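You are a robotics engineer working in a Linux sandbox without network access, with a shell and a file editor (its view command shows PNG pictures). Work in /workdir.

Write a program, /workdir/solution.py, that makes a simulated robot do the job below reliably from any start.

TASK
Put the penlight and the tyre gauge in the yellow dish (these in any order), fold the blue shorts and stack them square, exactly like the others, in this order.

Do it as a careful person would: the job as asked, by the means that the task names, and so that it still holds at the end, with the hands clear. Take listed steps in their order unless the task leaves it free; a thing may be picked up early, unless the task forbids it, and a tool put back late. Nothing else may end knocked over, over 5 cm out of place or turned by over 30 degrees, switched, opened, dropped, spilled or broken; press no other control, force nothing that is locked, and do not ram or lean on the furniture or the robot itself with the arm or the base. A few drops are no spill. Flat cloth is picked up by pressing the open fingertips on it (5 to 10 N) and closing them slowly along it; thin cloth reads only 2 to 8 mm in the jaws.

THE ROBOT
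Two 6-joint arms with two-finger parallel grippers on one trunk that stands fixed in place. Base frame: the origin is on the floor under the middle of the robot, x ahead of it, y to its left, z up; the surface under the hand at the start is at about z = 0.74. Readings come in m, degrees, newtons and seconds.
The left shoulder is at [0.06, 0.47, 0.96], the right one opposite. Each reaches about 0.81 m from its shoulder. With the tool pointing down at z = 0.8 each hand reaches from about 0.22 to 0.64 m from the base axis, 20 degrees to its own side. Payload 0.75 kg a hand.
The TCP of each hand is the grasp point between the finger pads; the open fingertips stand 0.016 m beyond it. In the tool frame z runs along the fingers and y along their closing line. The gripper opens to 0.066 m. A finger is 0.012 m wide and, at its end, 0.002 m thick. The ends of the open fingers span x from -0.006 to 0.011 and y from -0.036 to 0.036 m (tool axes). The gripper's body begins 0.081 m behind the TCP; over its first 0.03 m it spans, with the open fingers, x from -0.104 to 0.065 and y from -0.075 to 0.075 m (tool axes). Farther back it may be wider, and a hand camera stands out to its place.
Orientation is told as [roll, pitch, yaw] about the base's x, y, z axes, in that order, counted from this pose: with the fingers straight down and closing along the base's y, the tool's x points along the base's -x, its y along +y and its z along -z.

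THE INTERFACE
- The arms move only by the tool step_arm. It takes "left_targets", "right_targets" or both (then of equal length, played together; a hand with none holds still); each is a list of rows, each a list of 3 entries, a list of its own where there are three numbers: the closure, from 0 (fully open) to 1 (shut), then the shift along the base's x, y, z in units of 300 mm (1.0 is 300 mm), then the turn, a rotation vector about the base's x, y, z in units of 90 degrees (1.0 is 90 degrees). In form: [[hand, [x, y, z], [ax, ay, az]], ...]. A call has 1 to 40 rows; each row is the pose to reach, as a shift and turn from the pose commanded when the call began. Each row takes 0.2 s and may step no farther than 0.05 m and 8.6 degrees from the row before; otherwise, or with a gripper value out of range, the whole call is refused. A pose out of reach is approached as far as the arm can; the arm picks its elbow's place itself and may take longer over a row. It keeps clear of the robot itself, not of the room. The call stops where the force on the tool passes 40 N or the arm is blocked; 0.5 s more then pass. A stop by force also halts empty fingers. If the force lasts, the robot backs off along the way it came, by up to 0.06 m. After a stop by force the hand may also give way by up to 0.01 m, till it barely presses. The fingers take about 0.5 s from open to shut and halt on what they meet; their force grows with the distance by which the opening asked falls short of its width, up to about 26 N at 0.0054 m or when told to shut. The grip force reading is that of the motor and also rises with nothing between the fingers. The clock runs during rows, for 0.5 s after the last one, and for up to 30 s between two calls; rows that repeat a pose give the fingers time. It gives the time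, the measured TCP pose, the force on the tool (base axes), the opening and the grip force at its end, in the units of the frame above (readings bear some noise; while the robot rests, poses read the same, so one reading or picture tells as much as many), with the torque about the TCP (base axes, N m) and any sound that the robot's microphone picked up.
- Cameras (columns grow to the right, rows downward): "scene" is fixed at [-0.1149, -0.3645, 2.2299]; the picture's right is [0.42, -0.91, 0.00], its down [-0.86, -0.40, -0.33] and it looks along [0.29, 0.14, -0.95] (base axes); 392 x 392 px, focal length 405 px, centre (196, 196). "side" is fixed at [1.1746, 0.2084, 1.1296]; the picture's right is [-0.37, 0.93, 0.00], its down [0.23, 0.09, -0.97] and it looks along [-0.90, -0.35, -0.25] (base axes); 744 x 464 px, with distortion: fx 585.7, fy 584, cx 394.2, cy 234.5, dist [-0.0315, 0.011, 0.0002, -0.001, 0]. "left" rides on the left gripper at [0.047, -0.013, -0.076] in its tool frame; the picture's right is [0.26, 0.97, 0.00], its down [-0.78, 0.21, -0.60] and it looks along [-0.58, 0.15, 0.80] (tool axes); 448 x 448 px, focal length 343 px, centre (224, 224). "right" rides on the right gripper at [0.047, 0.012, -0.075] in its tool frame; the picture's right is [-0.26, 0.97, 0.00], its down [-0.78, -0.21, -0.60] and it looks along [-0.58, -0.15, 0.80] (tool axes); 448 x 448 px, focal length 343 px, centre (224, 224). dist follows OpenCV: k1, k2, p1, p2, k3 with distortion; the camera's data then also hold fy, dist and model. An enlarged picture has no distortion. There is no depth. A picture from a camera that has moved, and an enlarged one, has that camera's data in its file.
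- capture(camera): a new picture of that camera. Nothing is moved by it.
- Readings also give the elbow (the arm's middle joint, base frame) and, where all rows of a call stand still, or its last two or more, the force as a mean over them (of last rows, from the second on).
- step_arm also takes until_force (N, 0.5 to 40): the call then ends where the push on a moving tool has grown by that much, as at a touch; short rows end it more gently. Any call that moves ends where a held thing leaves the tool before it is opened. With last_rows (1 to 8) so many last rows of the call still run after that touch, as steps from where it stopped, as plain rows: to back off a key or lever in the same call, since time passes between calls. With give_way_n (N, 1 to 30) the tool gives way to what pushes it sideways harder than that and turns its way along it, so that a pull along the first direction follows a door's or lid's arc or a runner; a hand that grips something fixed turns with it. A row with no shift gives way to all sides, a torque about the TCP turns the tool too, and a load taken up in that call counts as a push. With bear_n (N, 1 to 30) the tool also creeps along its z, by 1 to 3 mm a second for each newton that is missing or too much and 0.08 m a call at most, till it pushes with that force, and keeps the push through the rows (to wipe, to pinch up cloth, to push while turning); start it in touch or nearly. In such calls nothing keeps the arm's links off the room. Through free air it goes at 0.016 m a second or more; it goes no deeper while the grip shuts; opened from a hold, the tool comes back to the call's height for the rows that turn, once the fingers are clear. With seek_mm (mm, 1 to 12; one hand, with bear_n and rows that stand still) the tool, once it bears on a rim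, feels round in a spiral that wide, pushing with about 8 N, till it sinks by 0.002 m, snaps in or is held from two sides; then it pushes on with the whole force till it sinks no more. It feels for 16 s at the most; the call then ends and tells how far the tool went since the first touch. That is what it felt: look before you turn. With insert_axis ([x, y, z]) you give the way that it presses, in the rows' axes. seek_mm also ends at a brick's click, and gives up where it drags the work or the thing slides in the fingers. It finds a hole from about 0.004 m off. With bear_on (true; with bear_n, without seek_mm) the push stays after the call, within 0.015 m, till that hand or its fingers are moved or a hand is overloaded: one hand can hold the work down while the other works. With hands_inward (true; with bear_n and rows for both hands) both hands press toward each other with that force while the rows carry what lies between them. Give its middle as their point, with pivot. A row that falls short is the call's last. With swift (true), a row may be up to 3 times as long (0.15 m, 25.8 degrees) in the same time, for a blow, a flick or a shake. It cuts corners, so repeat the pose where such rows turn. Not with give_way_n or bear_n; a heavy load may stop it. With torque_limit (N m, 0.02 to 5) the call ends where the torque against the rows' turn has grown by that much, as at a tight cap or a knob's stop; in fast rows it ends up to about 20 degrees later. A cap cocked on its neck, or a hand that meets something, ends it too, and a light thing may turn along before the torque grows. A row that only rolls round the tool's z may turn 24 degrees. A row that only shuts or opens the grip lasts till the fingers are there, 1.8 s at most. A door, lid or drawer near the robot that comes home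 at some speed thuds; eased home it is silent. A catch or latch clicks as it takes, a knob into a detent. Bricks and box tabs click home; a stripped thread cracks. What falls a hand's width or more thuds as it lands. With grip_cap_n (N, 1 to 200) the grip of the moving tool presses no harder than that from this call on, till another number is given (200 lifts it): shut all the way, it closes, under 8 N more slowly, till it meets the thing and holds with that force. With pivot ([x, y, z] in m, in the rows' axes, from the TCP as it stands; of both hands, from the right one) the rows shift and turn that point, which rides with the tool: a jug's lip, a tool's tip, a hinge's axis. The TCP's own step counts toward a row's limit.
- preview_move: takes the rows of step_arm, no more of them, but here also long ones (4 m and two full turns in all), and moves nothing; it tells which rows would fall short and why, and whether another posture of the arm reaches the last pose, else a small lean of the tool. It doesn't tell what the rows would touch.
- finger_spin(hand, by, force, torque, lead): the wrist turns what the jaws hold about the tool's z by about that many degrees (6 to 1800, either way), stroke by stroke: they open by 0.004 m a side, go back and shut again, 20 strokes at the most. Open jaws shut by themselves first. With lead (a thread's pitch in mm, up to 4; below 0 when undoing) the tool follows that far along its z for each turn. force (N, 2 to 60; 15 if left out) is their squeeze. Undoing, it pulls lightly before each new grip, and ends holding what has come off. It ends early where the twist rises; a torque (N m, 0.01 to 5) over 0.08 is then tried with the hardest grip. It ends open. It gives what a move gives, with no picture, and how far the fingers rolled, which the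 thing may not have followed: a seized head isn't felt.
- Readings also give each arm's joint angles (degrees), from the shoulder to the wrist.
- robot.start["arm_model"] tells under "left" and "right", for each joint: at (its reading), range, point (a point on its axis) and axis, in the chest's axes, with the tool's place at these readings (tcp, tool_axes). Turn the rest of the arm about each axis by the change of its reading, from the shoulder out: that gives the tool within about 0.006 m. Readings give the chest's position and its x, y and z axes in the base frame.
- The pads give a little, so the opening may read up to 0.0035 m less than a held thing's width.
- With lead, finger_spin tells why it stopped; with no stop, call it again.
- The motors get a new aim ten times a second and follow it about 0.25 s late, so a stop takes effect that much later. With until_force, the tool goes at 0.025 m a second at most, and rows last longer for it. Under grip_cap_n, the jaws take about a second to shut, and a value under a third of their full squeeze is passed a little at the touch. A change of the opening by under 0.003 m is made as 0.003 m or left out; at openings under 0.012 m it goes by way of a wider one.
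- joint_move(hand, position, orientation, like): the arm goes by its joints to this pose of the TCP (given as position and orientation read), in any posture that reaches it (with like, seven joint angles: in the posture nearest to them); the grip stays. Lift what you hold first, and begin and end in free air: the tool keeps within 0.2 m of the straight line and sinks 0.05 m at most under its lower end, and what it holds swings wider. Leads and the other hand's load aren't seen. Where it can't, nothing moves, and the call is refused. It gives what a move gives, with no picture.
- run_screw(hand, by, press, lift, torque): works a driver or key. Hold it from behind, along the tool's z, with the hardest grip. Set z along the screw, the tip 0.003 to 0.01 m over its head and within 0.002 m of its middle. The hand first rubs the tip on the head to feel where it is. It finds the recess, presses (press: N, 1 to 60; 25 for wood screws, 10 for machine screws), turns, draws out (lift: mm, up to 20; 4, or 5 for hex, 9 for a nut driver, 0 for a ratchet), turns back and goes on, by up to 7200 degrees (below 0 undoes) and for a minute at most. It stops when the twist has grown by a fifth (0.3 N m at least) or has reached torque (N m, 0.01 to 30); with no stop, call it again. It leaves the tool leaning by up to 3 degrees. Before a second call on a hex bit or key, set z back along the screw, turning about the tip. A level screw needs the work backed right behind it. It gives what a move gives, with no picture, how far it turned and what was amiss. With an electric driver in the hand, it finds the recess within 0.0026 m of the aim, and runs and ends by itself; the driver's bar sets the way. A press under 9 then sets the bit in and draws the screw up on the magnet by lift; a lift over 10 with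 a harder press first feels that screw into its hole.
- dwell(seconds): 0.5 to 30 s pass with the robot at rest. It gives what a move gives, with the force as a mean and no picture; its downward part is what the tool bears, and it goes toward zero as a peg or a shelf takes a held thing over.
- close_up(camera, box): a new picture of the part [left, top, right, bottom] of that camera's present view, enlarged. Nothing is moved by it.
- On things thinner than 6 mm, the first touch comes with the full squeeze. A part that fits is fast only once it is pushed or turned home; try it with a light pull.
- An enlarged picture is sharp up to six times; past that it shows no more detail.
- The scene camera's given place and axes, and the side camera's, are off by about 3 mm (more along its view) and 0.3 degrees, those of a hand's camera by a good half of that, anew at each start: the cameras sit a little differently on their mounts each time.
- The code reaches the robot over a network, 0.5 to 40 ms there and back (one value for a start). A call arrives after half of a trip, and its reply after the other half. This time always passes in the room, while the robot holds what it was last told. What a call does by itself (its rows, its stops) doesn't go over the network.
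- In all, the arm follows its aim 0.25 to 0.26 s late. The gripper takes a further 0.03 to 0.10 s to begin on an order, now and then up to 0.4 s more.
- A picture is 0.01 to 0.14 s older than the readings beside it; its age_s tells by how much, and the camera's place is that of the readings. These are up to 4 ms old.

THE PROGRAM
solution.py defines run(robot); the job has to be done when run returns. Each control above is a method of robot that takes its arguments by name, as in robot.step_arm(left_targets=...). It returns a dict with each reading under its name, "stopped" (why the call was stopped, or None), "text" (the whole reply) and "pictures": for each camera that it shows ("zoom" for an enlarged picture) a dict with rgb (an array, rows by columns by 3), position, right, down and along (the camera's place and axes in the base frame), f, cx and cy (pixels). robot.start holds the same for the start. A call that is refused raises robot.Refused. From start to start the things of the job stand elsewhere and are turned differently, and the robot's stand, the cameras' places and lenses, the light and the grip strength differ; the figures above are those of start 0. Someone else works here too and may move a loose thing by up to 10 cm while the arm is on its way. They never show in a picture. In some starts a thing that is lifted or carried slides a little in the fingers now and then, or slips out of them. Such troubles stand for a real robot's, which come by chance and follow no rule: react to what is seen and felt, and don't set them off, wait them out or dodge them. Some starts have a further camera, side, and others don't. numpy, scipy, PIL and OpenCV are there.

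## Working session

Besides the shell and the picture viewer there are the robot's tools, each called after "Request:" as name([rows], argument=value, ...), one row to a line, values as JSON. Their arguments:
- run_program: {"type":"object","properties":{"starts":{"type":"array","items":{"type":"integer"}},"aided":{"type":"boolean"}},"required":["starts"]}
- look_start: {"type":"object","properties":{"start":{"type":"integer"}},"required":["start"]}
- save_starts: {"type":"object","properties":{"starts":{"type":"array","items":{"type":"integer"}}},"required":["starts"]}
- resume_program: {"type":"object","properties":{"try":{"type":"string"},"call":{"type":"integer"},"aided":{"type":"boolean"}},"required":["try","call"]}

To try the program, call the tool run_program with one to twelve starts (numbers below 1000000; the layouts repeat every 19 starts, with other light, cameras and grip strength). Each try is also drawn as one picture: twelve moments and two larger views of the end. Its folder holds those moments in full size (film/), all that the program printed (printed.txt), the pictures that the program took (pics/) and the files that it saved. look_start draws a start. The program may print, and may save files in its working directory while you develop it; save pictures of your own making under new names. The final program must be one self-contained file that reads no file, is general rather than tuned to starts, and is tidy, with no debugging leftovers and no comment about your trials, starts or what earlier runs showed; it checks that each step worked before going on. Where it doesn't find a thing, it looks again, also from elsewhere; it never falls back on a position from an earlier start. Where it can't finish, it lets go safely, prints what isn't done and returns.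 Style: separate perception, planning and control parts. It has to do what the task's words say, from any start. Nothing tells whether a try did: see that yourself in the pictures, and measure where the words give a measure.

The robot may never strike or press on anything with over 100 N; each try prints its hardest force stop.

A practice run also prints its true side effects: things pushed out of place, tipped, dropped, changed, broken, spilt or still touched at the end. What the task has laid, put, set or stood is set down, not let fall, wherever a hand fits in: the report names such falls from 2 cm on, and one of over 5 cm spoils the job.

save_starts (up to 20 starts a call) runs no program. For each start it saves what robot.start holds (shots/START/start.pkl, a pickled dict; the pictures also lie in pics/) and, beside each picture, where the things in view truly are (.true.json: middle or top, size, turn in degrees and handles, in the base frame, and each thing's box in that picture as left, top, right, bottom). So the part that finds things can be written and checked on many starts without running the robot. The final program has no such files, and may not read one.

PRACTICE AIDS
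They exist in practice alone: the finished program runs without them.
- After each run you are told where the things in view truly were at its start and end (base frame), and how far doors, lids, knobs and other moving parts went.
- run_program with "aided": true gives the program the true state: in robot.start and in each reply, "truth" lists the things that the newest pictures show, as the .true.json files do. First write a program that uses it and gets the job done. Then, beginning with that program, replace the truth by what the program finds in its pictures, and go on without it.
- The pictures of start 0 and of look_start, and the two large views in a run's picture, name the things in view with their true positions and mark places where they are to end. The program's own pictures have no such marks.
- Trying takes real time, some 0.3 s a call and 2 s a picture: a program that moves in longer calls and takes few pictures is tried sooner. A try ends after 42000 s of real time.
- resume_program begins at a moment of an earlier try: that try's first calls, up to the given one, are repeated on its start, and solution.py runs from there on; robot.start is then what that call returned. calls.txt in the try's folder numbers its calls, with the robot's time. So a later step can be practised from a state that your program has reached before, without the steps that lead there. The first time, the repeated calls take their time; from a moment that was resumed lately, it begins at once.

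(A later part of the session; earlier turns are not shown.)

```bash
cd /workdir; cat src/e_job.py src/a_plans.py
```

```text
# ----------------------------------------------------------------------------
# The job as a whole
# ----------------------------------------------------------------------------

class Job:
    """Does the steps in their order, and leaves the pile and the tray where they were."""

    FOLDING_TRIES = 20
    # Seconds of real time after which the folding is not begun anew.
    PATIENCE = 22000.0

    def __init__(self, robot):
        self.began = time.monotonic()
        self.workplace = Workplace(robot)
        self.tidier = Tidier(self.workplace)
        self.spreader = Spreader(self.workplace)
        self.folder = Folder(self.workplace)
        self.tray_home = self.workplace.look_at_tray().frame
        self.pile_home = self.workplace.look_at_pile()
        self.pile_fetched = False
        self.stacked = False

    def steps(self):
        return [
            ("the penlight is not in the dish", lambda: self.tidier.put_in_dish("penlight", "tyre gauge")),
            ("the tyre gauge is not in the dish", lambda: self.tidier.put_in_dish("tyre gauge", "penlight")),
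            ("the shorts are not folded and stacked", self.fold_and_stack),
            ("the pile is not back in its place", self.return_pile),
            ("the tray is not back in its place", self.return_tray),
            ("the dish does not hold both things at the end", self.check_dish),
        ]

    def attempt(self, step):
        """Does a step, and gives the reason if it fails."""
        try:
            step()
        except (Setback, self.workplace.arms.robot.Refused) as failure:
            return str(failure)
        except (ValueError, IndexError):
            return "a picture does not show what it should"
        return None

    def fold_and_stack(self):
        workplace = self.workplace
        self.tidier.slide_tray(tray_aside(workplace.table, workplace.look_at_tray()))
        dish = workplace.look_for("dish")
        aside, stacking = pile_aside(workplace.table, workplace.look_at_pile(), dish), stacking_place(workplace.table, dish)
        self.tidier.slide_pile(aside, 0.03)
        for tries_left in reversed(range(self.FOLDING_TRIES)):
            reason = self.attempt(self.fold) or self.attempt(lambda: self.stack(stacking))
            if reason is None:
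                return
            last = not tries_left or time.monotonic() - self.began > self.PATIENCE
            if self.pile_fetched and not (last and self.stacked):
                self.make_room(aside)
            if last:
                self.spreader.put_down()
                raise Setback(reason)

    def fold(self):
        self.spreader.take_waistband()
        self.folder.halve(self.folder.lay_flat())
        self.folder.fold_across()

    def stack(self, stacking):
        """Brings the pile to where both hands reach over it, and lays the folded shorts on it till they lie square."""
        folder = self.folder
        pack, hold = folder.set_aside(stacking)
        self.pile_fetched = True
        self.workplace.look_at_pile()
        self.tidier.slide_pile(stacking, 0.02)
        holds = folder.lay_on_pile(pack, hold)
        self.stacked = True
        for lays_left in reversed(range(3)):
            shift = folder.correction(pack)
            if shift is None:
                return
            if lays_left:
                holds = folder.lay_again(holds, shift)
        raise Setback("the shorts do not lie square on the pile")

    def make_room(self, aside):
        """Parts the shorts from the pile, and moves the pile out of their way again."""
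        if self.workplace.loose_corner is None:
            self.spreader.take_off_pile()
        else:
            self.workplace.hands.leave_lying()
        self.stacked = False
        self.workplace.look_at_pile()
        self.tidier.slide_pile(aside, 0.03)
        self.pile_fetched = False

    def return_pile(self):
        self.workplace.look_at_pile()
        if self.stacked:
            self.tidier.push_stack(self.pile_home)
        else:
            self.tidier.slide_pile(self.pile_home, 0.025)

    def return_tray(self):
        if not self.stacked and not touches(self.workplace.tray, self.workplace.find_shorts(), 0.0):
            raise Setback("the shorts lie in its way")
        self.tidier.slide_tray(self.tray_home)

    def check_dish(self):
        self.tidier.put_in_dish("penlight", "tyre gauge")
        self.tidier.put_in_dish("tyre gauge", "penlight")

    def clear_hands(self):
        """Sets down whatever is still held, and takes the hands away."""
        arms, hands = self.workplace.arms, self.workplace.hands
        for hand in HANDS:
            if arms.aim[hand].closure > 0.94:
                if arms.opening(hand) > EMPTY:
                    point = hands.fingertips(hand)
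                    arms.shift({hand: (self.workplace.ground(point) + 0.02 - point[2]) * UP}, step=0.03)
                hands.let_go(hand, 0.02)
        arms.park()


def run(robot):
    try:
        job = Job(robot)
    except (Setback, robot.Refused) as failure:
        print(f"Nothing is done: {failure}.")
        return
    for shortcoming, step in job.steps():
        reason = job.attempt(step)
        job.attempt(job.clear_hands)
        if reason:
            print(f"Not done: {shortcoming} ({reason}).")


# ----------------------------------------------------------------------------
# Planning: places for the rigid things
# ----------------------------------------------------------------------------

def touches(box, point, margin):
    return bool((np.abs(box.frame.local(point)) < np.array([box.length, box.width]) / 2 + margin).all())


def beside_wall(tray, point, margin=0.03):
    """Whether a pinch at this point might catch the tray."""
    return touches(tray, point, margin) and not touches(tray, point, -margin)


def lies_in(thing, dish):
    ends = thing.frame.world([(-thing.length / 2, 0), (thing.length / 2, 0)])
    return all(touches(dish, end, -0.005) for end in ends)


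def picking_hand(thing):
    return "right" if distance(thing.frame.origin, SHOULDER["right"]) < 0.595 else "left"


def relay_place(table, tray, neighbour):
    """A free place near the table's edge that both hands reach."""
    places = [np.array([max(table.near + x, 0.32), y]) for x in (0.09, 0.12) for y in np.arange(-0.1, 0.06, 0.02)]

    def cost(place):
        crowding = 0.3 * (touches(tray, place, 0.06) + touches(neighbour, place, 0.06))
        return max(distance(place, SHOULDER["left"]), distance(place, SHOULDER["right"]) + 0.02) + crowding

    return Frame(min(places, key=cost), 90.0)


def raking(point):
    """The path that rakes a thing away from the robot's platform; where the fingers do not fit behind it, they drag it."""
    return [at((x, point[1]), TABLE + 0.006) for x in (max(point[0] - 0.03, PLATFORM_EDGE + 0.011), 0.275)]


def way_past(tray, start, end):
    """Points on the straight way between two others, drawn towards the robot where the tray stands in it."""
    points = [(start + share * (end - start))[:2] for share in SHARES]
    for point in points:
        while touches(tray, point, 0.05) and point[0] > 0.25:
            point[0] -= 0.01
    return points


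def tray_aside(table, tray):
    """The nearest place for the tray that leaves room for the shorts and keeps them in the left hand's reach."""
    rim = Frame(np.zeros(2), tray.frame.angle).world(along_outline(rectangle(tray.length, tray.width), 0.02))
    steps = np.stack(np.meshgrid(np.arange(0, 0.36, 0.01), np.arange(0, 0.36, 0.01)), -1).reshape(-1, 2)
    places = tray.frame.origin + steps
    x, y = np.moveaxis(places[:, None] + rim, -1, 0)
    in_the_way = sum(depth.max(axis=1).clip(0) for depth in (0.29 - y, np.minimum(0.43 - y, table.front + 0.34 - x)))
    off_table = y.max(axis=1) - table.left
    too_far = np.linalg.norm(places - SHOULDER["left"][:2], axis=1) - 0.725
    cost = np.linalg.norm(steps, axis=1) + np.clip([5 * in_the_way, 20 * off_table, 20 * too_far], 0, None).sum(axis=0)
    return Frame(places[np.argmin(cost)], tray.frame.angle)


def tray_hold(tray, goal):
    """The place on a wall, and the heading across it, by which the tray slides to a goal with the least turning."""
    holds = [((-tray.length / 2, y), 0.0) for y in np.arange(-0.07, 0.071, 0.02)]
    holds += [((x, tray.width / 2), 90.0) for x in np.arange(-0.1, 0.101, 0.02)]
    across = left_of(unit(tray.frame.local(goal.origin)))

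    def cost(hold):
        reach = max(distance(frame.world(hold[0]), SHOULDER["left"]) for frame in (tray.frame, goal))
        return abs(across @ hold[0]) + 0.2 * max(reach - 0.58, 0) + 5 * max(reach - 0.66, 0)

    return min(holds, key=cost)


def place_in_dish(dish, neighbour):
    """Where a thing goes in the dish's frame: beside its neighbour, if that lies there."""
    side = np.sign(dish.frame.local(neighbour.frame.origin)[1]) if lies_in(neighbour, dish) else 1.0
    return np.array([0.0, -0.017 * side])


# ----------------------------------------------------------------------------
# Planning: the cloth's way
# ----------------------------------------------------------------------------

FAR_REACH = 0.71
# How far to the left the shorts' centre line lies while they are spread out.
FOLDING_LINE = 0.085
# The line along which the shorts are trailed by their legs.
TRAIL = Frame(np.array([0.0, 0.02]), 0.0)
TRAIL_HALF_SPAN = 0.25


def leftmost_reach(x, reach=FAR_REACH):
    """How far to the left the right hand gets at this distance ahead."""
    return SHOULDER["right"][1] + np.sqrt(max(reach ** 2 - (x - SHOULDER["right"][0]) ** 2, 0))


def room_ahead(frame, half_span, reach):
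    """How far ahead of a frame both hands get, side by side."""
    rooms = []
    for hand in HANDS:
        behind, aside = frame.local(SHOULDER[hand]) - (0, SIDE[hand] * half_span)
        rooms.append(behind + np.sqrt(max(reach ** 2 - aside ** 2, 0)))
    return min(rooms)


def reaching(hand, position, lean, twist=0.0):
    """A place for one hand, whose fingers lean the way the arm points."""
    return {hand: (position, bearing(hand, position) + twist, (lean, bearing(hand, position)))}


def two_handed(frame, half_span, stations, yaws, ground=TABLE):
    """Places for both hands, side by side, at stations (ahead, height) of a frame."""
    return [{hand: (at(frame.world((ahead, SIDE[hand] * half_span)), ground + height), yaws[hand] + frame.angle)
             for hand in HANDS} for ahead, height in stations]


def touching_down(start):
    """Stations that brush the lower edge of the hanging shorts over the table, away from the robot, from this distance ahead."""
    start = max(start, 0.245)
    return [(start, LENGTH + 0.07), (start + 0.01, LENGTH - 0.01), (start + 0.12, LENGTH - 0.055)]


TRAIL_END = room_ahead(TRAIL, TRAIL_HALF_SPAN, FAR_REACH)


def drawing_out(table):
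    """Stations that draw the shorts away from the robot, so that whatever hangs lowest trails."""
    return touching_down(table.front - 0.025) + [(0.59, 0.3), (TRAIL_END, 0.04)]


def trail_past(tray):
    """The line along which the trailing waistband keeps clear of the tray."""
    wall = tray.frame.world(rectangle(tray.length, tray.width))[:, 1].min()
    return Frame(np.array([0.0, np.clip(wall - 0.26, -0.025, TRAIL.origin[1])]), 0.0)


def drawing_in(table):
    """Stations that drag the waistband towards the robot till both hands reach it, and fold the legs back from the edge."""
    turn = max(0.365, table.near + 0.085)
    return [(0.7, 0.54), (0.675, 0.49), (0.55, 0.425), (turn + 0.005, 0.33), (turn, 0.19), (turn + 0.065, 0.055)]


def outward_lay(edge, waist):
    """Stations that lay the shorts out between two distances ahead; what does not fit in between is laid in a pleat."""
    return touching_down(edge) + [(max(edge + 0.255, 0.55), 0.3), (waist - 0.22, 0.21), (waist - 0.035, 0.055), (waist, 0.035)]


def strip_place(table):
    """The middle of the halved shorts' fold; on a far table it lies to the right, for the right hand to reach across them."""
    ahead = np.clip(table.near + 0.047, 0.29, 0.372)
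    return Frame(np.array([ahead, -min(0.5 * (ahead - 0.29), 0.038)]), 0.0)


def hem_pinch(corners, leg, axes):
    """Where the hand goes so that a finger is well inside the hem of the left leg (1), the right one (-1) or each (0)."""
    closing = axes[:, 1] * np.sign(axes[1, 1])
    hems = corners[:, 0] + np.array([1, -1]) * closing[0] * FULL_OPENING / 2
    aside = leg * (np.ptp(corners[:, 1]) - 0.042) / 2
    return at((max(hems.mean() + 0.018, hems.max() + 0.014), corners[:, 1].mean() + aside), TABLE + 0.004)


def cross_fold(widths):
    """How far from the waist the fold runs, and its slant, such that the legs' ends come out as wide as the pile's."""
    slant = np.clip(min((0.311 - width) / (2 * (along - 0.27)) for along, width in widths.items()), 0, 0.09)
    return 0.262 - 0.06 * slant, slant


def inward_lay(drop, start):
    """Stations that brush the long and then the short edge of hanging cloth over the ground, towards the robot."""
    touch = min(start - 0.115, 0.27)
    return [(start, drop + 0.07), (start - 0.015, drop + 0.015), (start - 0.09, drop - 0.03),
            (touch, 0.2), (touch - 0.085, 0.17), (0.04, 0.06), (0.0, 0.03)]


# An inward lay so short that little slides over the pile's far edge.
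PILE_LAY = [(0.34, 0.33), (0.33, 0.265), (0.25, 0.245), (0.225, 0.195), (0.16, 0.168), (0.04, 0.06), (0.0, 0.03)]
PILE_LIFT = [(0.04, 0.08), (0.14, 0.18), (0.19, 0.27), (0.19, 0.34)]
# Makes up for how the cloth settles as the fingers let it go.
LAYING_DRIFT = np.array([0.001, 0.008])


# ----------------------------------------------------------------------------
# Planning: the pile's way
# ----------------------------------------------------------------------------

# The pile slides like a body of this radius of gyration when it is pressed on top, and when it is pushed by a side.
DRAG_GYRATION, PUSH_GYRATION = 0.13, 0.11


def pile_offset(frame, goal):
    """How far the pile's outline is from where it should be."""
    return np.linalg.norm(frame.world(FOLDED) - goal.world(FOLDED), axis=1).max()


def lies_near(frame, goal, gap, turn):
    return distance(frame.world(PILE_MIDDLE), goal.world(PILE_MIDDLE)) < gap and abs(frame.angle - goal.angle) < turn


def pile_aside(table, pile, dish):
    """Where the pile leaves room for the shorts while they are spread out."""
    limit = strip_place(table).origin[1] - 0.255
    if pile.world(FOLDED)[:, 1].max() < limit:
        return pile
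    behind_dish = dish.frame.origin[0] + dish.width / 2 + 0.035
    return Frame(np.array([max(pile.origin[0], behind_dish), max(limit - 0.028, table.right + 0.255)]), 0.0)


def stacking_place(table, dish):
    """Where both hands reach over the pile, clear of the dish."""
    best, outline = np.array([max(table.near - 0.015, 0.26), -0.025, 12.0]), along_outline(FOLDED, 0.015)
    changes = sorted(np.ndindex(16, 5, 3), key=lambda change: np.dot(change, (1, 0.8, 1)))
    places = [Frame(np.array([x, y]), angle) for x, y, angle in best + np.array(changes) * (0.01, 0.01, 4)]
    return next((place for place in places if not any(touches(dish, point, 0.015) for point in place.world(outline))), places[0])


def waiting_place(table, stacking, half_span):
    """Where the hands set the folded shorts down while the pile is fetched."""
    return Frame(np.array([max(table.near + 0.05, 0.265), stacking.origin[1] + 0.335 - half_span]), stacking.angle - 7)


def pile_motions(angle, holds, paths, dish, gyration):
    """While points of the pile follow paths: its last headings, how errors of heading grow, and how far it shoves the dish."""
    holds, paths = holds @ (1, 1j), paths @ (1, 1j)
    arms = holds - PILE_MIDDLE @ (1, 1j)
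    angles, growth = [np.radians(angle) + np.zeros(len(holds))], 0.0
    for step in np.diff(paths).T:
        moment = step * np.conj(arms * np.exp(1j * angles[-1])) / (gyration ** 2 + np.abs(arms) ** 2)
        angles.append(angles[-1] + moment.imag)
        growth = growth - moment.real
    angles = np.stack(angles, axis=1)
    rim = dish.frame.world(along_outline(rectangle(dish.length, dish.width), 0.05)) @ (1, 1j)
    local = (rim - paths[..., None]) * np.exp(-1j * angles[..., None]) + holds[:, None, None]
    overlap = np.minimum(local.real + 0.02, 0.175 - np.abs(local.imag + 0.15)).max(axis=-1)
    return np.degrees(angles[:, -1]), np.exp(growth), overlap


def plan_drag(frame, goal, dish):
    """The path for a fingertip on the pile that brings it closest to a goal, past the dish."""
    spots = [(x, y) for x in np.arange(0.035, 0.24, 0.025) for y in -np.arange(0.035, 0.26, 0.025) if x < 0.17 or y > -0.16]
    bends = [(0.5, 0.0)] + [(share, bulge) for share in (0.15, 0.5, 0.85) for bulge in (0.04, 0.08, 0.14)]
    holds = np.repeat(spots, len(bends), axis=0)
    shares, bulges = np.tile(bends, (len(spots), 1)).T[..., None]
    starts, ends = frame.world(holds), goal.world(holds)
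    vias = starts + shares * (ends - starts) + bulges * (1, 0)
    paths = np.concatenate([np.linspace(starts, vias, 10, endpoint=False, axis=1), np.linspace(vias, ends, 11, axis=1)], axis=1)
    angles, growth, overlap = pile_motions(frame.angle, holds, paths, dish, DRAG_GYRATION)
    shove = (overlap.max(axis=1) - overlap[:, [0, -1]].max(axis=1).clip(0, 0.02)).clip(0)
    reach = np.linalg.norm(paths - SHOULDER["right"][:2], axis=-1).max(axis=1)
    cost = np.abs(angles - goal.angle) + 2 * growth + 30 * bulges[:, 0] + 1500 * shove
    cost += 30 * (reach - 0.58).clip(0) + 3000 * (reach - FAR_REACH).clip(0)
    best = np.argmin(cost)
    return [starts[best], vias[best], ends[best]]


# The rectangle that the folded shorts have to fill, in the pile's frame.
STACK = Box(Frame(np.array([0.139, -0.154]), 0.0), 0.278, 0.314)


Push = namedtuple("Push", "hand side hold start way length")
# Places on the pile's sides, each with the heading that leads into the pile.
PUSH_SPOTS = ([(x, 0, -90) for x in np.arange(0.03, 0.24, 0.025)] + [(0, -y, 0) for y in np.arange(0.045, 0.23, 0.025)]
              + [(0.272, -y, 180) for y in (0.045, 0.095, 0.145)] + [(x, -0.29, 90) for x in (0.07, 0.1, 0.13, 0.16)])
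PUSHES = np.array([(*spot, skew, length) for spot in PUSH_SPOTS for skew in (-15, 0, 15)
                   for length in (0.008, 0.018, 0.035, 0.06, 0.1, 0.15)])
PUSH_RUN_UP = 0.035
PUSH_HEIGHT = TABLE + 0.016


def wrist_reach(hand, points, headings):
    """How far from the shoulder the wrist has to be for pushes with the fingers pointing their way."""
    offsets = (points - SHOULDER[hand][:2]) @ (1, 1j)
    leans = headings + wrapped(np.angle(offsets, deg=True) - headings).clip(-65, 65)
    return np.abs(offsets - 0.135 * np.exp(1j * np.radians(leans)))


def turned(points, angles):
    products = points @ (1, 1j) * np.exp(1j * np.radians(angles))
    return np.stack([products.real, products.imag], axis=-1)


def pile_misses(origins, angles, goal):
    """How badly poses of the pile miss a goal; what lies beyond it is hard to draw back."""
    offsets = origins + turned(PILE_MIDDLE, angles) - goal.world(PILE_MIDDLE)
    gaps = np.linalg.norm(offsets, axis=-1)
    return gaps + 3 * (gaps - 0.015).clip(0, 0.04) + offsets[..., 0].clip(0) + 0.002 * np.abs(angles - goal.angle)


def first_push(frame, goal, dish, barred, depth=8, breadth=80):
    """Searches for a series of pushes that takes the pile to a goal past the dish, and gives the first one's number or -1."""
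    origins, angles, costs, firsts = frame.origin[None], np.array([frame.angle]), np.zeros(1), None
    ranking = [(pile_misses(*frame, goal) - 0.003, -1)]
    for _ in range(depth):
        states, moves = (grid.ravel() for grid in np.indices((len(angles), len(PUSHES))))
        holds, (sides, skews, lengths) = PUSHES[moves, :2], PUSHES[moves, 2:].T
        headings = angles[states] + sides + skews
        starts, ways = origins[states] + turned(holds, angles[states]), direction(headings).T
        run_ups, ends = starts - PUSH_RUN_UP * ways, starts + lengths[:, None] * ways
        reach = np.min([np.maximum(wrist_reach(hand, run_ups, headings), wrist_reach(hand, ends, headings)) for hand in HANDS], axis=0)
        angles, _, overlap = pile_motions(angles[states], holds, np.linspace(starts, ends, 5, axis=1), dish, PUSH_GYRATION)
        origins, firsts = ends - turned(holds, angles), moves if firsts is None else firsts[states]
        misses = pile_misses(origins, angles, goal)
        costs = costs[states] + 0.003 + 0.03 * misses + 0.00005 * np.abs(skews) + 0.3 * (reach - 0.57).clip(0)
        costs += 3 * (overlap[:, 1:].max(axis=1) + 0.12 * lengths - overlap[:, 0].clip(0.016)).clip(0)
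        blocked = (np.abs(dish.frame.local(run_ups)) < np.array([dish.length, dish.width]) / 2 + 0.025).all(axis=1)
        blocked |= (reach > 0.585) | (run_ups[:, 0] - 0.03 * ways[:, 0] < PLATFORM_EDGE + 0.06)
        blocked |= origins[:, 0] < min(frame.origin[0], 0.26) - 0.02
        costs += 10 * (blocked | np.isin(firsts, barred))
        order = np.argsort(costs + misses)
        ranking.append(((costs + misses)[order[0]], firsts[order[0]]))
        cells = np.rint(np.column_stack([origins[order] / 0.035, angles[order] / 10])) @ (1, 1e3, 1e6)
        kept = order[np.sort(np.unique(cells, return_index=True)[1])[:breadth]]
        origins, angles, costs, firsts = origins[kept], angles[kept], costs[kept], firsts[kept]
    return min(ranking)[1]


def plan_push(frame, goal, dish):
    """The next push towards a goal that a hand can make, or None if there is none or no need of one."""
    if lies_near(frame, goal, 0.02, 11):
        return None
    barred = []
    for _ in range(25):
        barred.append(first_push(frame, goal, dish, barred))
        if barred[-1] < 0:
            break
        x, y, side, skew, length = PUSHES[barred[-1]]
        start, way = frame.world((x, y)), direction(frame.angle + side + skew)
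        path = [at(start + step * way, PUSH_HEIGHT) for step in (-PUSH_RUN_UP, length)]
        costs = {hand: path_options(hand, path, way)[1].min(initial=np.inf) for hand in HANDS}
        hand = min(costs, key=costs.get)
        if np.isfinite(costs[hand]):
            return Push(hand, side, np.array([x, y]), start, way, length)
    return None
```

```bash
cd /workdir; cat src/d_tshorts.py
```

```text
# ----------------------------------------------------------------------------
# The job: the shorts
# ----------------------------------------------------------------------------

WIDE_HOLD = {"left": -20, "right": 20}
TWO_LAYERS = 0.00315


class Spreader:
    """Gets the shorts from a heap, or from a fold gone wrong, to a hold on both ends of their waistband."""

    def __init__(self, workplace):
        self.workplace = workplace
        self.arms, self.hands, self.cameras = workplace.arms, workplace.hands, workplace.cameras
        self.front = workplace.table.front

    def take_waistband(self):
        """Hands the shorts on by their farthest corners till they trail from both legs, and then takes the waistband."""
        hands = self.hands
        for _ in range(6):
            self.take_first_corner()
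            newest = self.take_lowest_corner()
            by_legs, corner = self.draw_out()
            if corner:
                aside = TRAIL.local(corner.point)[1]
                newest = newest if aside * SIDE[newest] > 0.1 else OTHER[newest]
                hands.release([newest])
                self.pinch_tip(newest, corner)
                by_legs, _ = self.draw_out()
            if by_legs and self.take_waist_ends(self.draw_in()):
                return
            if hands.both_hold():
                self.hand_over(newest)
        raise Setback("the waistband is not found")

    def gather(self):
        """Leaves the cloth in one hand at most, and tells which."""
        arms, hands = self.arms, self.hands
        holding = list(filter(hands.holds_cloth, HANDS))
        if len(holding) == 2:
            self.hand_over("left")
        for hand in HANDS:
            if hand not in holding and not arms.is_parked(hand):
                hands.release([hand])
        arms.park()
        return holding[0] if holding else None

    def hand_over(self, keeper):
        """Lets the cloth hang from one hand, and frees the other where the cloth has little way to swing."""
        other, span, x = OTHER[keeper], self.hands.span(), self.front + 0.09
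        self.arms.carry({**reaching(keeper, (x, 0.09 * SIDE[keeper], TABLE + 0.6), 80),
                         **reaching(other, (x, (0.2 * span + 0.04) * SIDE[other], TABLE + 0.6 - 0.65 * span), 0)})
        self.arms.set_closure([other], closure_for(0.045), hold=2)
        self.arms.park([other])

    def take_anywhere(self, hand, point, ground):
        point = at(point, ground + 0.007)
        self.hands.hover({hand: Pinch(point, 0.0, 0.045, 90)}, height=0.08)
        if not self.hands.snatch(hand, point):
            raise Setback("the shorts are not caught")

    def pick_up(self):
        """Takes the loose shorts near their edge with the hand that reaches them better, and tells which."""
        view, cloth = self.workplace.look_at_shorts(self.workplace.find_shorts(), 0.4)
        points = view.points[view.grown(cloth, -0.025) & (view.points[..., 0] > self.front)]
        points = [point for point in points[::20] if not beside_wall(self.workplace.tray, point, 0.04)]
        hand, point = min(itertools.product(HANDS, points),
                          key=lambda choice: abs(distance(choice[1], SHOULDER[choice[0]]) - 0.45))
        self.take_anywhere(hand, point, TABLE)
        return hand

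    def raise_clear(self, hand):
        """Lifts the cloth straight up from where the hand holds it, and on till it hangs free."""
        arms = self.arms
        start = arms.position(hand)
        arms.carry({hand: (at(start, max(start[2], TABLE + 0.36)), yaw_of(arms.aim[hand].axes))})
        self.hands.tighten([hand])
        arms.carry(reaching(hand, (0.5, (0.25 if hand == "left" else -0.1), TABLE + 0.65), 60))

    def correction(self, hand, corner, say=0.5):
        """The say that a hovering hand's own camera has in where a corner lies."""
        seen = tip_near(self.cameras.hand_view(hand, corner, 0.07, TABLE + 0.01), corner)
        return say * at(seen.point - corner, 0) if seen else np.zeros(3)

    def pinch_tip(self, hand, tip):
        """Pinches a corner, after each miss a little deeper, or else takes the hand away."""
        for inset, say in ((0.017, 0.5), (0.021, 1.0), (0.03, 0.7)):
            point = at(tip.point + inset * tip.inward, TABLE + 0.004)
            if beside_wall(self.workplace.tray, point):
                break
            try:
                self.hands.hover({hand: Pinch(point, heading(tip.inward) + 35 * SIDE[hand], 0.045, 40)}, height=0.05)
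            except Setback:
                break
            if self.hands.snatch(hand, point + self.correction(hand, tip.point, say)):
                return
            self.hands.release([hand])
        self.arms.park([hand])

    # The first corner

    def take_first_corner(self):
        """Takes a corner of the shorts with the left hand, if it is known where one lies."""
        corner, self.workplace.loose_corner = self.workplace.loose_corner, None
        if corner is not None:
            self.take_corner_from_table(corner)
        elif not self.gather() and touches(self.workplace.tray, self.workplace.find_shorts(), 0.0):
            any(map(self.take_corner_from_tray, (False, True)))

    def take_corner_from_table(self, expected):
        """Pinches the outermost corner so narrowly that another stays out, should it lie beneath."""
        hands, inset = self.hands, 0.017
        hands.leave_lying()
        for thickest in (0.0046, 0.0046, 0.007):
            view, cloth = self.workplace.look_at_shorts(expected.origin, 0.2, cell=0.0015)
            tip = outermost_tip(cloth_tips(view, cloth, view.seen, 0.016), expected)
            if tip is None or touches(self.workplace.tray, tip.point + inset * tip.inward, 0.035):
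                break
            point = at(tip.point + inset * tip.inward, TABLE + 0.004)
            hands.hover({"left": Pinch(point, expected.angle + 90, 0.02 + inset, 40, (0.0,))}, height=0.05)
            caught = hands.snatch("left", point + self.correction("left", tip.point))
            if caught and self.arms.opening("left") < thickest:
                break
            inset += -0.006 if caught else 0.007
            hands.leave_lying()

    def take_corner_from_tray(self, by_hand):
        tray, z = self.workplace.look_at_tray(), TABLE + 0.012
        view = self.cameras.top_view(tray.frame.origin, 0.2, z, 0.0012)
        wall = tray.frame.world([(-0.1, tray.width / 2), (0, tray.width / 2)])
        if by_hand or not view.sample(view.framed, wall).all():
            view = self.workplace.view_by_hand(wall.mean(axis=0), 0.15, z)
        tips = cloth_tips(view, largest_patch(view.coloured("blue")), view.seen, 0.014)
        if not tips:
            return False
        corner = max(tips, key=lambda tip: tray.frame.local(tip.point) @ (-0.35, 1)).point
        inset = 0.026 * unit(tray.frame.world((0.02, 0.01)) - corner)
        self.hands.hover({"left": Pinch(at(corner + inset, z - 0.005), tray.frame.angle + 90, 0.045, 10)}, height=0.05)
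        seen = tip_near(self.cameras.hand_view("left", corner, 0.07, z), corner)
        if seen and not self.hands.snatch("left", at(seen.point + inset, z - 0.005)):
            self.hands.release(["left"])
        return self.hands.holds_cloth("left")

    # From corner to corner

    def take_lowest_corner(self):
        """Lets the shorts hang from one hand, tries to take their lowest corner with the other, and names that one."""
        holder = self.gather() or self.pick_up()
        if self.arms.position(holder)[2] < TABLE + 0.5:
            self.raise_clear(holder)
        tail = self.draw_out_tail(holder)
        if tail:
            self.pinch_tip(OTHER[holder], tail)
        else:
            self.put_down()
        return OTHER[holder]

    def spreads_wide(self):
        """Lifts both pinches, and tells whether the cloth lets them part wider than the shorts are long."""
        frame = Frame(np.array([self.front + 0.12, 0.0]), 0.0)
        self.arms.carry(*two_handed(frame, self.hands.span() / 2, [(0, 0.42)], WIDE_HOLD))
        self.hands.tighten(HANDS)
        return self.hands.stretch(0.6) > 0.55 and self.hands.both_hold()

    def brush(self, holder, x, height, twist):
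        """Sweeps the hanging shorts sideways over the table, and gives the end that trails or None."""
        side = SIDE[holder]
        start = -side * leftmost_reach(x, 0.585 if height > 0.5 else 0.63)
        self.arms.carry(reaching(holder, (x, start, TABLE + height + 0.18), 100, twist), hold=4)
        self.arms.carry(reaching(holder, (x, 0.3 * side, TABLE + height), 70, twist), step=0.035)
        view = self.cameras.top_view((x, 0.03 * side), 0.23, TABLE + 0.005, 0.0015)
        beneath = self.workplace.on_table(view) & (np.abs(view.points[..., 0] - x) < 0.13)
        return farthest_tip(view, self.workplace.beside_pile(view) & beneath, (0.0, -side))

    def draw_out_tail(self, holder):
        """Brushes the shorts ever lower till their lowest corner trails, and anew while that is folded under; gives it or None."""
        x, height, twists = max(0.36, self.workplace.table.near + 0.1), 0.55, [0, 45, -45, 0]
        while height > 0.1 and self.hands.holds_cloth(holder):
            tail = self.brush(holder, x, height, twists[0])
            if tail and tail.point[0] < self.front:
                x = min(x + 0.07, 0.51)
            elif tail and SIDE[holder] * tail.point[1] < 0.12 and distance(tail.point, SHOULDER[OTHER[holder]]) < 0.685:
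                twists.pop(0)
                if tail.sharpness > 0.655 or not twists:
                    return tail
                continue
            height -= 0.08
        return None

    def trail(self, stations, ground, line=TRAIL):
        self.hands.lay(two_handed(line, TRAIL_HALF_SPAN, stations, WIDE_HOLD, ground))

    def look_at_trail(self):
        return self.workplace.look_at_shorts(TRAIL.world((0.5, 0.02)), 0.38, cell=0.0015)

    def draw_out(self):
        """Draws the shorts away from the robot by two far corners; tells whether these are the legs', or else what trails."""
        if not (self.hands.both_hold() and self.spreads_wide()):
            return False, None
        self.trail(drawing_out(self.workplace.table), TABLE + 0.02)
        view, cloth = self.look_at_trail()
        if trails_broadly(view, cloth):
            return True, None
        if view.points[cloth][:, 0].min() < self.front + 0.01:
            self.trail([(TRAIL_END, 0.22), (TRAIL_END, 0.04)], TABLE + 0.02)
            view, cloth = self.look_at_trail()
        return False, trailing_corner(view, cloth, self.front)

    def draw_in(self):
        """Draws the shorts towards the robot by their legs, lets go and gives the waistband's ends or None."""
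        self.trail(drawing_in(self.workplace.table), TABLE, trail_past(self.workplace.tray))
        hold = self.hands.fingertips("left")
        self.hands.release(HANDS)
        ends = waistband_ends(*self.look_at_trail())
        if ends is None:
            self.workplace.loose_corner = Frame(hold[:2] + (0, 0.02), -90.0)
        return ends

    def take_waist_ends(self, ends):
        """Pinches the waistband across both side seams and lifts it; tells whether it hangs taut between the hands."""
        if ends is None or beside_wall(self.workplace.tray, ends["left"], 0.02):
            return False
        hands, angle = self.hands, frame_between(ends).angle
        inward = {hand: -SIDE[hand] * left_of(direction(angle)) for hand in HANDS}
        points = {hand: at(ends[hand] + 0.006 * inward[hand] - 0.02 * direction(angle), TABLE + 0.004) for hand in HANDS}
        hands.hover({hand: Pinch(points[hand], angle + 90, 0.04, 10) for hand in HANDS}, height=0.05)
        points = {hand: points[hand] + self.correction(hand, ends[hand]) for hand in HANDS}
        if not hands.pinch(points, 0.002, {hand: 0.008 * inward[hand] for hand in HANDS}) and not hands.both_hold():
            return False
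        self.arms.carry({hand: ((0.46, 0.15 * SIDE[hand], TABLE + 0.56), WIDE_HOLD[hand]) for hand in HANDS})
        hands.tighten(HANDS)
        return 0.3 < hands.stretch(0.395) < 0.385 and hands.both_hold()

    # Out of the way

    def take_off_pile(self):
        """Moves the shorts from the pile's top, or from near it, to the left, and keeps hold of them."""
        if self.gather() == "right":
            self.put_down()
        if not self.hands.holds_cloth("left"):
            try:
                self.take_anywhere("left", self.workplace.find_shorts(), TABLE)
            except Setback:
                self.take_anywhere("left", self.workplace.pile.world((0.09, -0.07)), PILE_TOP)
        self.raise_clear("left")
        self.arms.carry(*(reaching("left", (self.front + 0.16, y, TABLE + height), lean)
                          for y, height, lean in ((0.22, 0.6, 60), (0.3, 0.05, 0))))

    def put_down(self):
        """Lays what is held in the middle of the table, well away from its edge."""
        hand = self.gather()
        if hand:
            self.raise_clear(hand)
            if self.arms.carry(*(reaching(hand, (self.front + ahead, y * SIDE[hand], TABLE + height), lean)
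                                 for ahead, y, height, lean in ((0.14, 0.05, 0.6, 80), (0.24, 0.12, 0.05, 0)))):
                self.hands.release([hand])


class Folder:
    """Lays the shorts out from their waistband, folds them twice and stacks them."""

    def __init__(self, workplace):
        self.workplace = workplace
        self.arms, self.hands, self.cameras = workplace.arms, workplace.hands, workplace.cameras
        self.near, self.front = workplace.table.near, workplace.table.front

    def note_corner(self, frame, point, way):
        """Remembers where an end of the waistband lies and which way it runs, in case the folding has to begin anew."""
        self.workplace.loose_corner = Frame(frame.world(point), frame.angle + way)

    # Folding lengthwise

    def look_at_hems(self):
        view, cloth = self.workplace.look_at_shorts((self.front + 0.2, FOLDING_LINE), z=TABLE + 0.005)
        return view, cloth, inner_hem_corners(view, cloth, Frame(np.array([self.front + 0.05, FOLDING_LINE]), 180.0))

    def lay_flat(self):
        """Draws the shorts out on the table till their legs end side by side; gives the frame between the waistband's ends."""
        frame, half = Frame(np.array([0.0, FOLDING_LINE]), 0.0), self.hands.span() / 2
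        edge, room = self.near + 0.01, room_ahead(frame, half, FAR_REACH - 0.015)
        for again in range(3):
            if again:
                self.arms.carry(*two_handed(frame, half, [(0.55, LENGTH + 0.1)], WIDE_HOLD))
            self.hands.lay(two_handed(frame, half, outward_lay(edge, room), WIDE_HOLD))
            corners = self.look_at_hems()[2]
            if corners is None or corners[:, 0].mean() > 0.42 + 0.01 * again:
                edge -= 0.015
            elif corners[:, 0].min() < self.near + 0.008:
                edge += 0.015
            elif np.ptp(corners[:, 0]) < 0.035 + 0.01 * again:
                waist = frame_between(self.hands.holds())
                self.hands.release(HANDS)
                self.note_corner(waist, (-0.015, half), -90)
                return waist
        raise Setback("the shorts do not lie flat")

    def hover_at_hems(self, corners, leg):
        """Brings the right hand over the legs' inner corners, closing along their hems as far as its reach allows."""
        point = hem_pinch(corners, leg, DOWN)
        skew = np.clip(np.degrees(np.arctan2(corners[0, 0] - corners[1, 0], 0.06)), -15, 15)
        line = max(90 + skew, np.interp(distance(point, SHOULDER["right"]), (0.605, 0.685, 0.72), (60, 105, 125)))
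        self.hands.hover({"right": Pinch(point, line + 8 * abs(leg), FULL_OPENING, 10)}, 90, 0.06)

    def refind_hems(self, corners, play):
        """Holds the right hand far enough behind the legs' inner corners to see them, and gives them as seen."""
        middle = corners.mean(axis=0)
        place = self.hands.tool_place("right", at(middle + (0.018, 0), TABLE + 0.058))
        room = body_corners(place, self.arms.aim["right"].axes)[:, 0].min() - PLATFORM_EDGE
        self.arms.move({"right": Goal(place - (min(room, 0.035), 0, 0), closure=0.0)})
        return refind_hem_corners(self.cameras.hand_view("right", middle, 0.12, TABLE + 0.005), corners, play)

    def take_hems(self, corners):
        """Pinches the inner corners of both legs together, first closing the gap between them."""
        arms, hands = self.arms, self.hands
        misses, side, former_gap, levelled_for = 0, 1, np.inf, None
        self.hover_at_hems(corners, 0)
        for attempt in range(11):
            corners = self.refind_hems(corners, 0.035 if attempt else 0.06)
            gap = corners[1, 1] - corners[0, 1]
            if gap > former_gap - 0.005:
                side, levelled_for = -side, None
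            leg = side if gap > 0.05 else 0
            level = leg != levelled_for or not hands.reaches("right", hem_pinch(corners, leg, DOWN))
            if level:
                self.hover_at_hems(corners, leg)
            point, former_gap, levelled_for = hem_pinch(corners, leg, arms.axes("right")), gap, leg
            if gap > (0.022 if attempt < 5 or attempt % 2 else 0.045):
                corners = self.close_gap(corners, point, leg, level)
            elif hands.pinch({"right": point}, TWO_LAYERS, lift=0.04, level=level):
                return
            else:
                hands.put_back({"right": point}, {"right": closure_for(0.05)})
                misses, former_gap, levelled_for = misses + 1, np.inf, None
                if misses == 4:
                    break
        raise Setback("the legs' ends are not caught")

    def close_gap(self, corners, point, leg, level):
        """Draws the left leg's end (1), the right one's (-1) or both (0) to the middle; tells where they should be now."""
        arms, hands = self.arms, self.hands
        opening = max(FULL_OPENING + 0.008 - np.ptp(corners[:, 1]), 0.025)
        hands.press({"right": point}, level=level)
        arms.set_closure(["right"], closure_for(opening))
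        arms.settle({"right": hands.tool_place("right", point) + 0.04 * UP}, 0.02)
        return corners + np.outer((min(1 - leg, 1), max(-1 - leg, -1)), (0, (FULL_OPENING - opening) / 2))

    def take_waist_middle(self, edge, angle, pleat):
        """Pinches both layers in the waistband's middle, and lifts a pleat out of the shorts."""
        arms, hands, ahead = self.arms, self.hands, direction(angle)
        point = at(edge - max(0.035, 1.25 * (distance(edge, SHOULDER["left"]) - 0.7)) * ahead, TABLE + 0.004)
        hands.hover({"left": Pinch(point, angle + 90, 0.045, 20)}, 90, height=0.06)
        for again in range(5):
            if hands.pinch({"left": point}, TWO_LAYERS, level=not again):
                hands.tighten(["left"])
                arms.carry({"left": (point + min(0.04 + 0.9 * pleat, 0.15) * UP, yaw_of(arms.aim["left"].axes))}, step=0.03)
                if arms.opening("left") > TWO_LAYERS:
                    return
            # The lower layer lags behind, so the upper one is set back onto it.
            point -= at(0.016 * ahead, 0)
            hands.put_back({"left": point}, {"left": closure_for(0.045)})
        raise Setback("the waistband's middle is not caught")

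    def take_centre_line(self, waist):
        view, cloth, corners = self.look_at_hems()
        if corners is None:
            raise Setback("the shorts do not lie flat")
        edge = edge_point(view, cloth, waist, (-0.08, 0), 0, 0.12)
        self.take_waist_middle(edge, waist.angle, max(LENGTH - 0.02 - distance(edge, corners.mean(axis=0)), 0.0))
        self.take_hems(corners)

    def halve(self, waist):
        """Lifts the flat shorts by their centre line and lays them down doubled, across the table."""
        arms, hands = self.arms, self.hands
        self.take_centre_line(waist)
        self.workplace.loose_corner = None
        yaws = {hand: wrapped(yaw_of(arms.aim[hand].axes) + 90) for hand in HANDS}
        lay = strip_place(self.workplace.table)
        arms.carry(*(two_handed(Frame(np.array([x, FOLDING_LINE - 0.02]), angle), half, [(0, height)], yaws)[0]
                     for x, angle, half, height in ((0.43, -70, 0.16, 0.27), (0.45, -35, 0.18, 0.33), (0.5, 0, 0.19, 0.37))))
        half = hands.stretch(0.45) / 2
        hands.lay(two_handed(lay, half, inward_lay(0.285, min(0.455, room_ahead(lay, half, 0.745))), yaws))
        hands.release(HANDS)
        self.note_corner(lay, (0.17, half + 0.013), 180)

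    # Folding across

    def take_cross_fold(self):
        """Pinches all layers of the halved shorts at both ends of the second fold."""
        view, cloth = self.workplace.look_at_shorts((self.front + 0.13, 0.0))
        strip, misfit = measure_strip(view, cloth)
        if misfit > 0.0085:
            raise Setback("the shorts are not halved neatly")
        along, slant = cross_fold({along: strip_edge(view, cloth, strip, along, 1) for along in (0.36, 0.4, 0.44)})
        points = {}
        # Farther out the left fingers have to lean back, so that their pads grip behind their tips.
        for hand, inset in (("left", np.interp(strip.origin[0], (0.28, 0.36), (0.026, 0.032))), ("right", 0.043)):
            across = strip_edge(view, cloth, strip, along, -SIDE[hand]) + SIDE[hand] * inset
            points[hand] = at(strip.world((along + slant * (across - 0.135), across)), TABLE + 0.007)
        line = frame_between(points).angle
        self.hands.hover({hand: Pinch(points[hand], line, FULL_OPENING, 0) for hand in HANDS}, -90, height=0.05)
        deeper = {hand: -0.012 * SIDE[hand] * left_of(direction(line)) for hand in HANDS}
        if not self.hands.pinch(points, 0.004, deeper, lift=0.06, force=18.0, tug=True):
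            raise Setback("the cross fold is not caught")

    def held_line(self):
        """The frame between the hands, half their distance, and their yaws in that frame."""
        frame = frame_between(self.hands.holds())
        return frame, self.hands.span() / 2, {hand: yaw_of(self.arms.aim[hand].axes) - frame.angle for hand in HANDS}

    def fold_across(self):
        """Lifts the halved shorts by the cross fold and lays them down doubled, without letting go."""
        self.take_cross_fold()
        self.workplace.loose_corner = None
        held, half, yaws = self.held_line()
        self.arms.carry(*(two_handed(Frame(held.origin + (ahead, 0), angle), half, [(0, height)], yaws)[0]
                          for ahead, angle, height in ((0, 90, 0.2), (0.015, 75, 0.31), (0.045, 45, 0.33), (0.09, 0, 0.34))))
        half = self.hands.stretch(0.26) / 2
        lay = Frame(np.array([max(self.near + 0.02, 0.3), 0.01]), 0.0)
        self.hands.lay(two_handed(lay, half, inward_lay(0.265, min(0.435, room_ahead(lay, half, 0.745))), yaws))

    def set_aside(self, stacking):
        """Slides the folded shorts to the left, where the left hand keeps its hold, and checks them."""
        _, half, yaws = self.held_line()
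        aside = waiting_place(self.workplace.table, stacking, half)
        self.arms.carry(*two_handed(aside, half, [(0, self.arms.aim["right"].position[2] - TABLE), (0, 0.03)], yaws), step=0.03)
        hold = self.hands.fingertips("right")
        self.hands.release(["right"])
        self.note_corner(aside, (0.225, -0.058), 90)
        return self.check_pack(aside, hold)

    def check_pack(self, aside, hold):
        """The rectangle round the folded shorts, and where the right hand can take them again."""
        view, cloth = self.workplace.look_at_shorts(aside.world((0.1, 0)), 0.26, TABLE + 0.015, 0.0015)
        arm = (view.warmth() < 0.4 * self.workplace.warmth) & ~view.coloured("blue") & self.workplace.on_table(view)
        pack, misfit = measure_pack(view, cloth, view.grown(view.grown(arm, -0.004), 0.006), aside.angle)
        if misfit > 0.012 or not (0.256 < pack.length < 0.3 and 0.292 < pack.width < 0.335):
            raise Setback("the shorts are not folded neatly")
        edge = edge_point(view, cloth, pack.frame, pack.frame.local(hold) + (0.03, 0), 180)
        return pack, edge + 0.016 * direction(pack.frame.angle)

    # Stacking

    def lay_on_pile(self, pack, hold):
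        """Lifts the folded shorts by their fold and lays them on the pile; tells where they were let go."""
        hands, pile = self.hands, self.workplace.pile
        ahead, point = direction(pack.frame.angle), at(hold, TABLE + 0.008)
        left = hands.fingertips("left")
        hands.hover({"right": Pinch(point, pack.frame.angle, 0.056, 35)}, height=0.05)
        if not hands.pinch({"right": point}, 0.0042, {"right": 0.005 * ahead}):
            raise Setback("the folded shorts are not caught")
        self.workplace.loose_corner = None
        goals = {hand: pile.world(STACK.frame.world(pack.frame.local(place) + LAYING_DRIFT))
                 for hand, place in (("left", left), ("right", hold + 0.01 * ahead))}
        held, half, yaws = self.held_line()
        self.arms.carry(*two_handed(held, half, [(0.02, 0.1), (0.05, 0.25), (0.05, 0.34)], yaws))
        self.arms.carry(*two_handed(frame_between(goals), half, [(0.15, 0.37)], yaws))
        return self.lay_hanging(goals, yaws)

    def lay_hanging(self, goals, yaws):
        """Lays the hanging shorts on the pile so that the hands end at their goals; tells where they let go."""
        hands, angle = self.hands, frame_between(goals).angle
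        half = hands.stretch(0.26) / 2 - 0.002
        lay = Frame(Frame(goals["left"], angle).world((0, -half)), angle)
        room = room_ahead(lay, half, 0.745)
        places = two_handed(lay, half, [(min(ahead, room), height) for ahead, height in PILE_LAY], yaws, PILE_TOP + 0.006)
        hands.lay(places)
        self.arms.settle({hand: place[0] for hand, place in places[-1].items()}, 0.005)
        holds = hands.holds()
        hands.release(HANDS)
        return holds

    def correction(self, pack):
        """The shift that the stacked shorts need, or None if they lie square; a small pack may stand out less on one side."""
        self.arms.park()
        pile = self.workplace.pile
        overhang = measure_overhang(self.cameras.top_view(pile.world(PILE_MIDDLE), 0.27, PILE_TOP + 0.006, 0.0015), pile, STACK)
        allowed = np.minimum(0.014, 0.027 + np.array([pack.length - STACK.length, pack.width - STACK.width]))
        return None if (overhang < allowed).all() else turned(0.6 * np.subtract(*overhang.clip(0)), pile.angle)

    def lay_again(self, holds, shift):
        """Peels the stacked shorts off the pile by the places where they were let go, and lays them down shifted."""
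        line = frame_between(holds).angle
        points = {hand: at(hold[:2] - 0.008 * direction(line), PILE_TOP + 0.008) for hand, hold in holds.items()}
        self.hands.hover({hand: Pinch(points[hand], line, 0.056, 35) for hand in HANDS}, height=0.05)
        if not self.hands.pinch(points, 0.0042, {hand: 0.005 * direction(line) for hand in HANDS}):
            raise Setback("the stacked shorts are not caught")
        held, half, yaws = self.held_line()
        self.arms.carry(*two_handed(held, half, PILE_LIFT, yaws, PILE_TOP), step=0.035)
        return self.lay_hanging({hand: hold[:2] + shift for hand, hold in holds.items()}, yaws)
```

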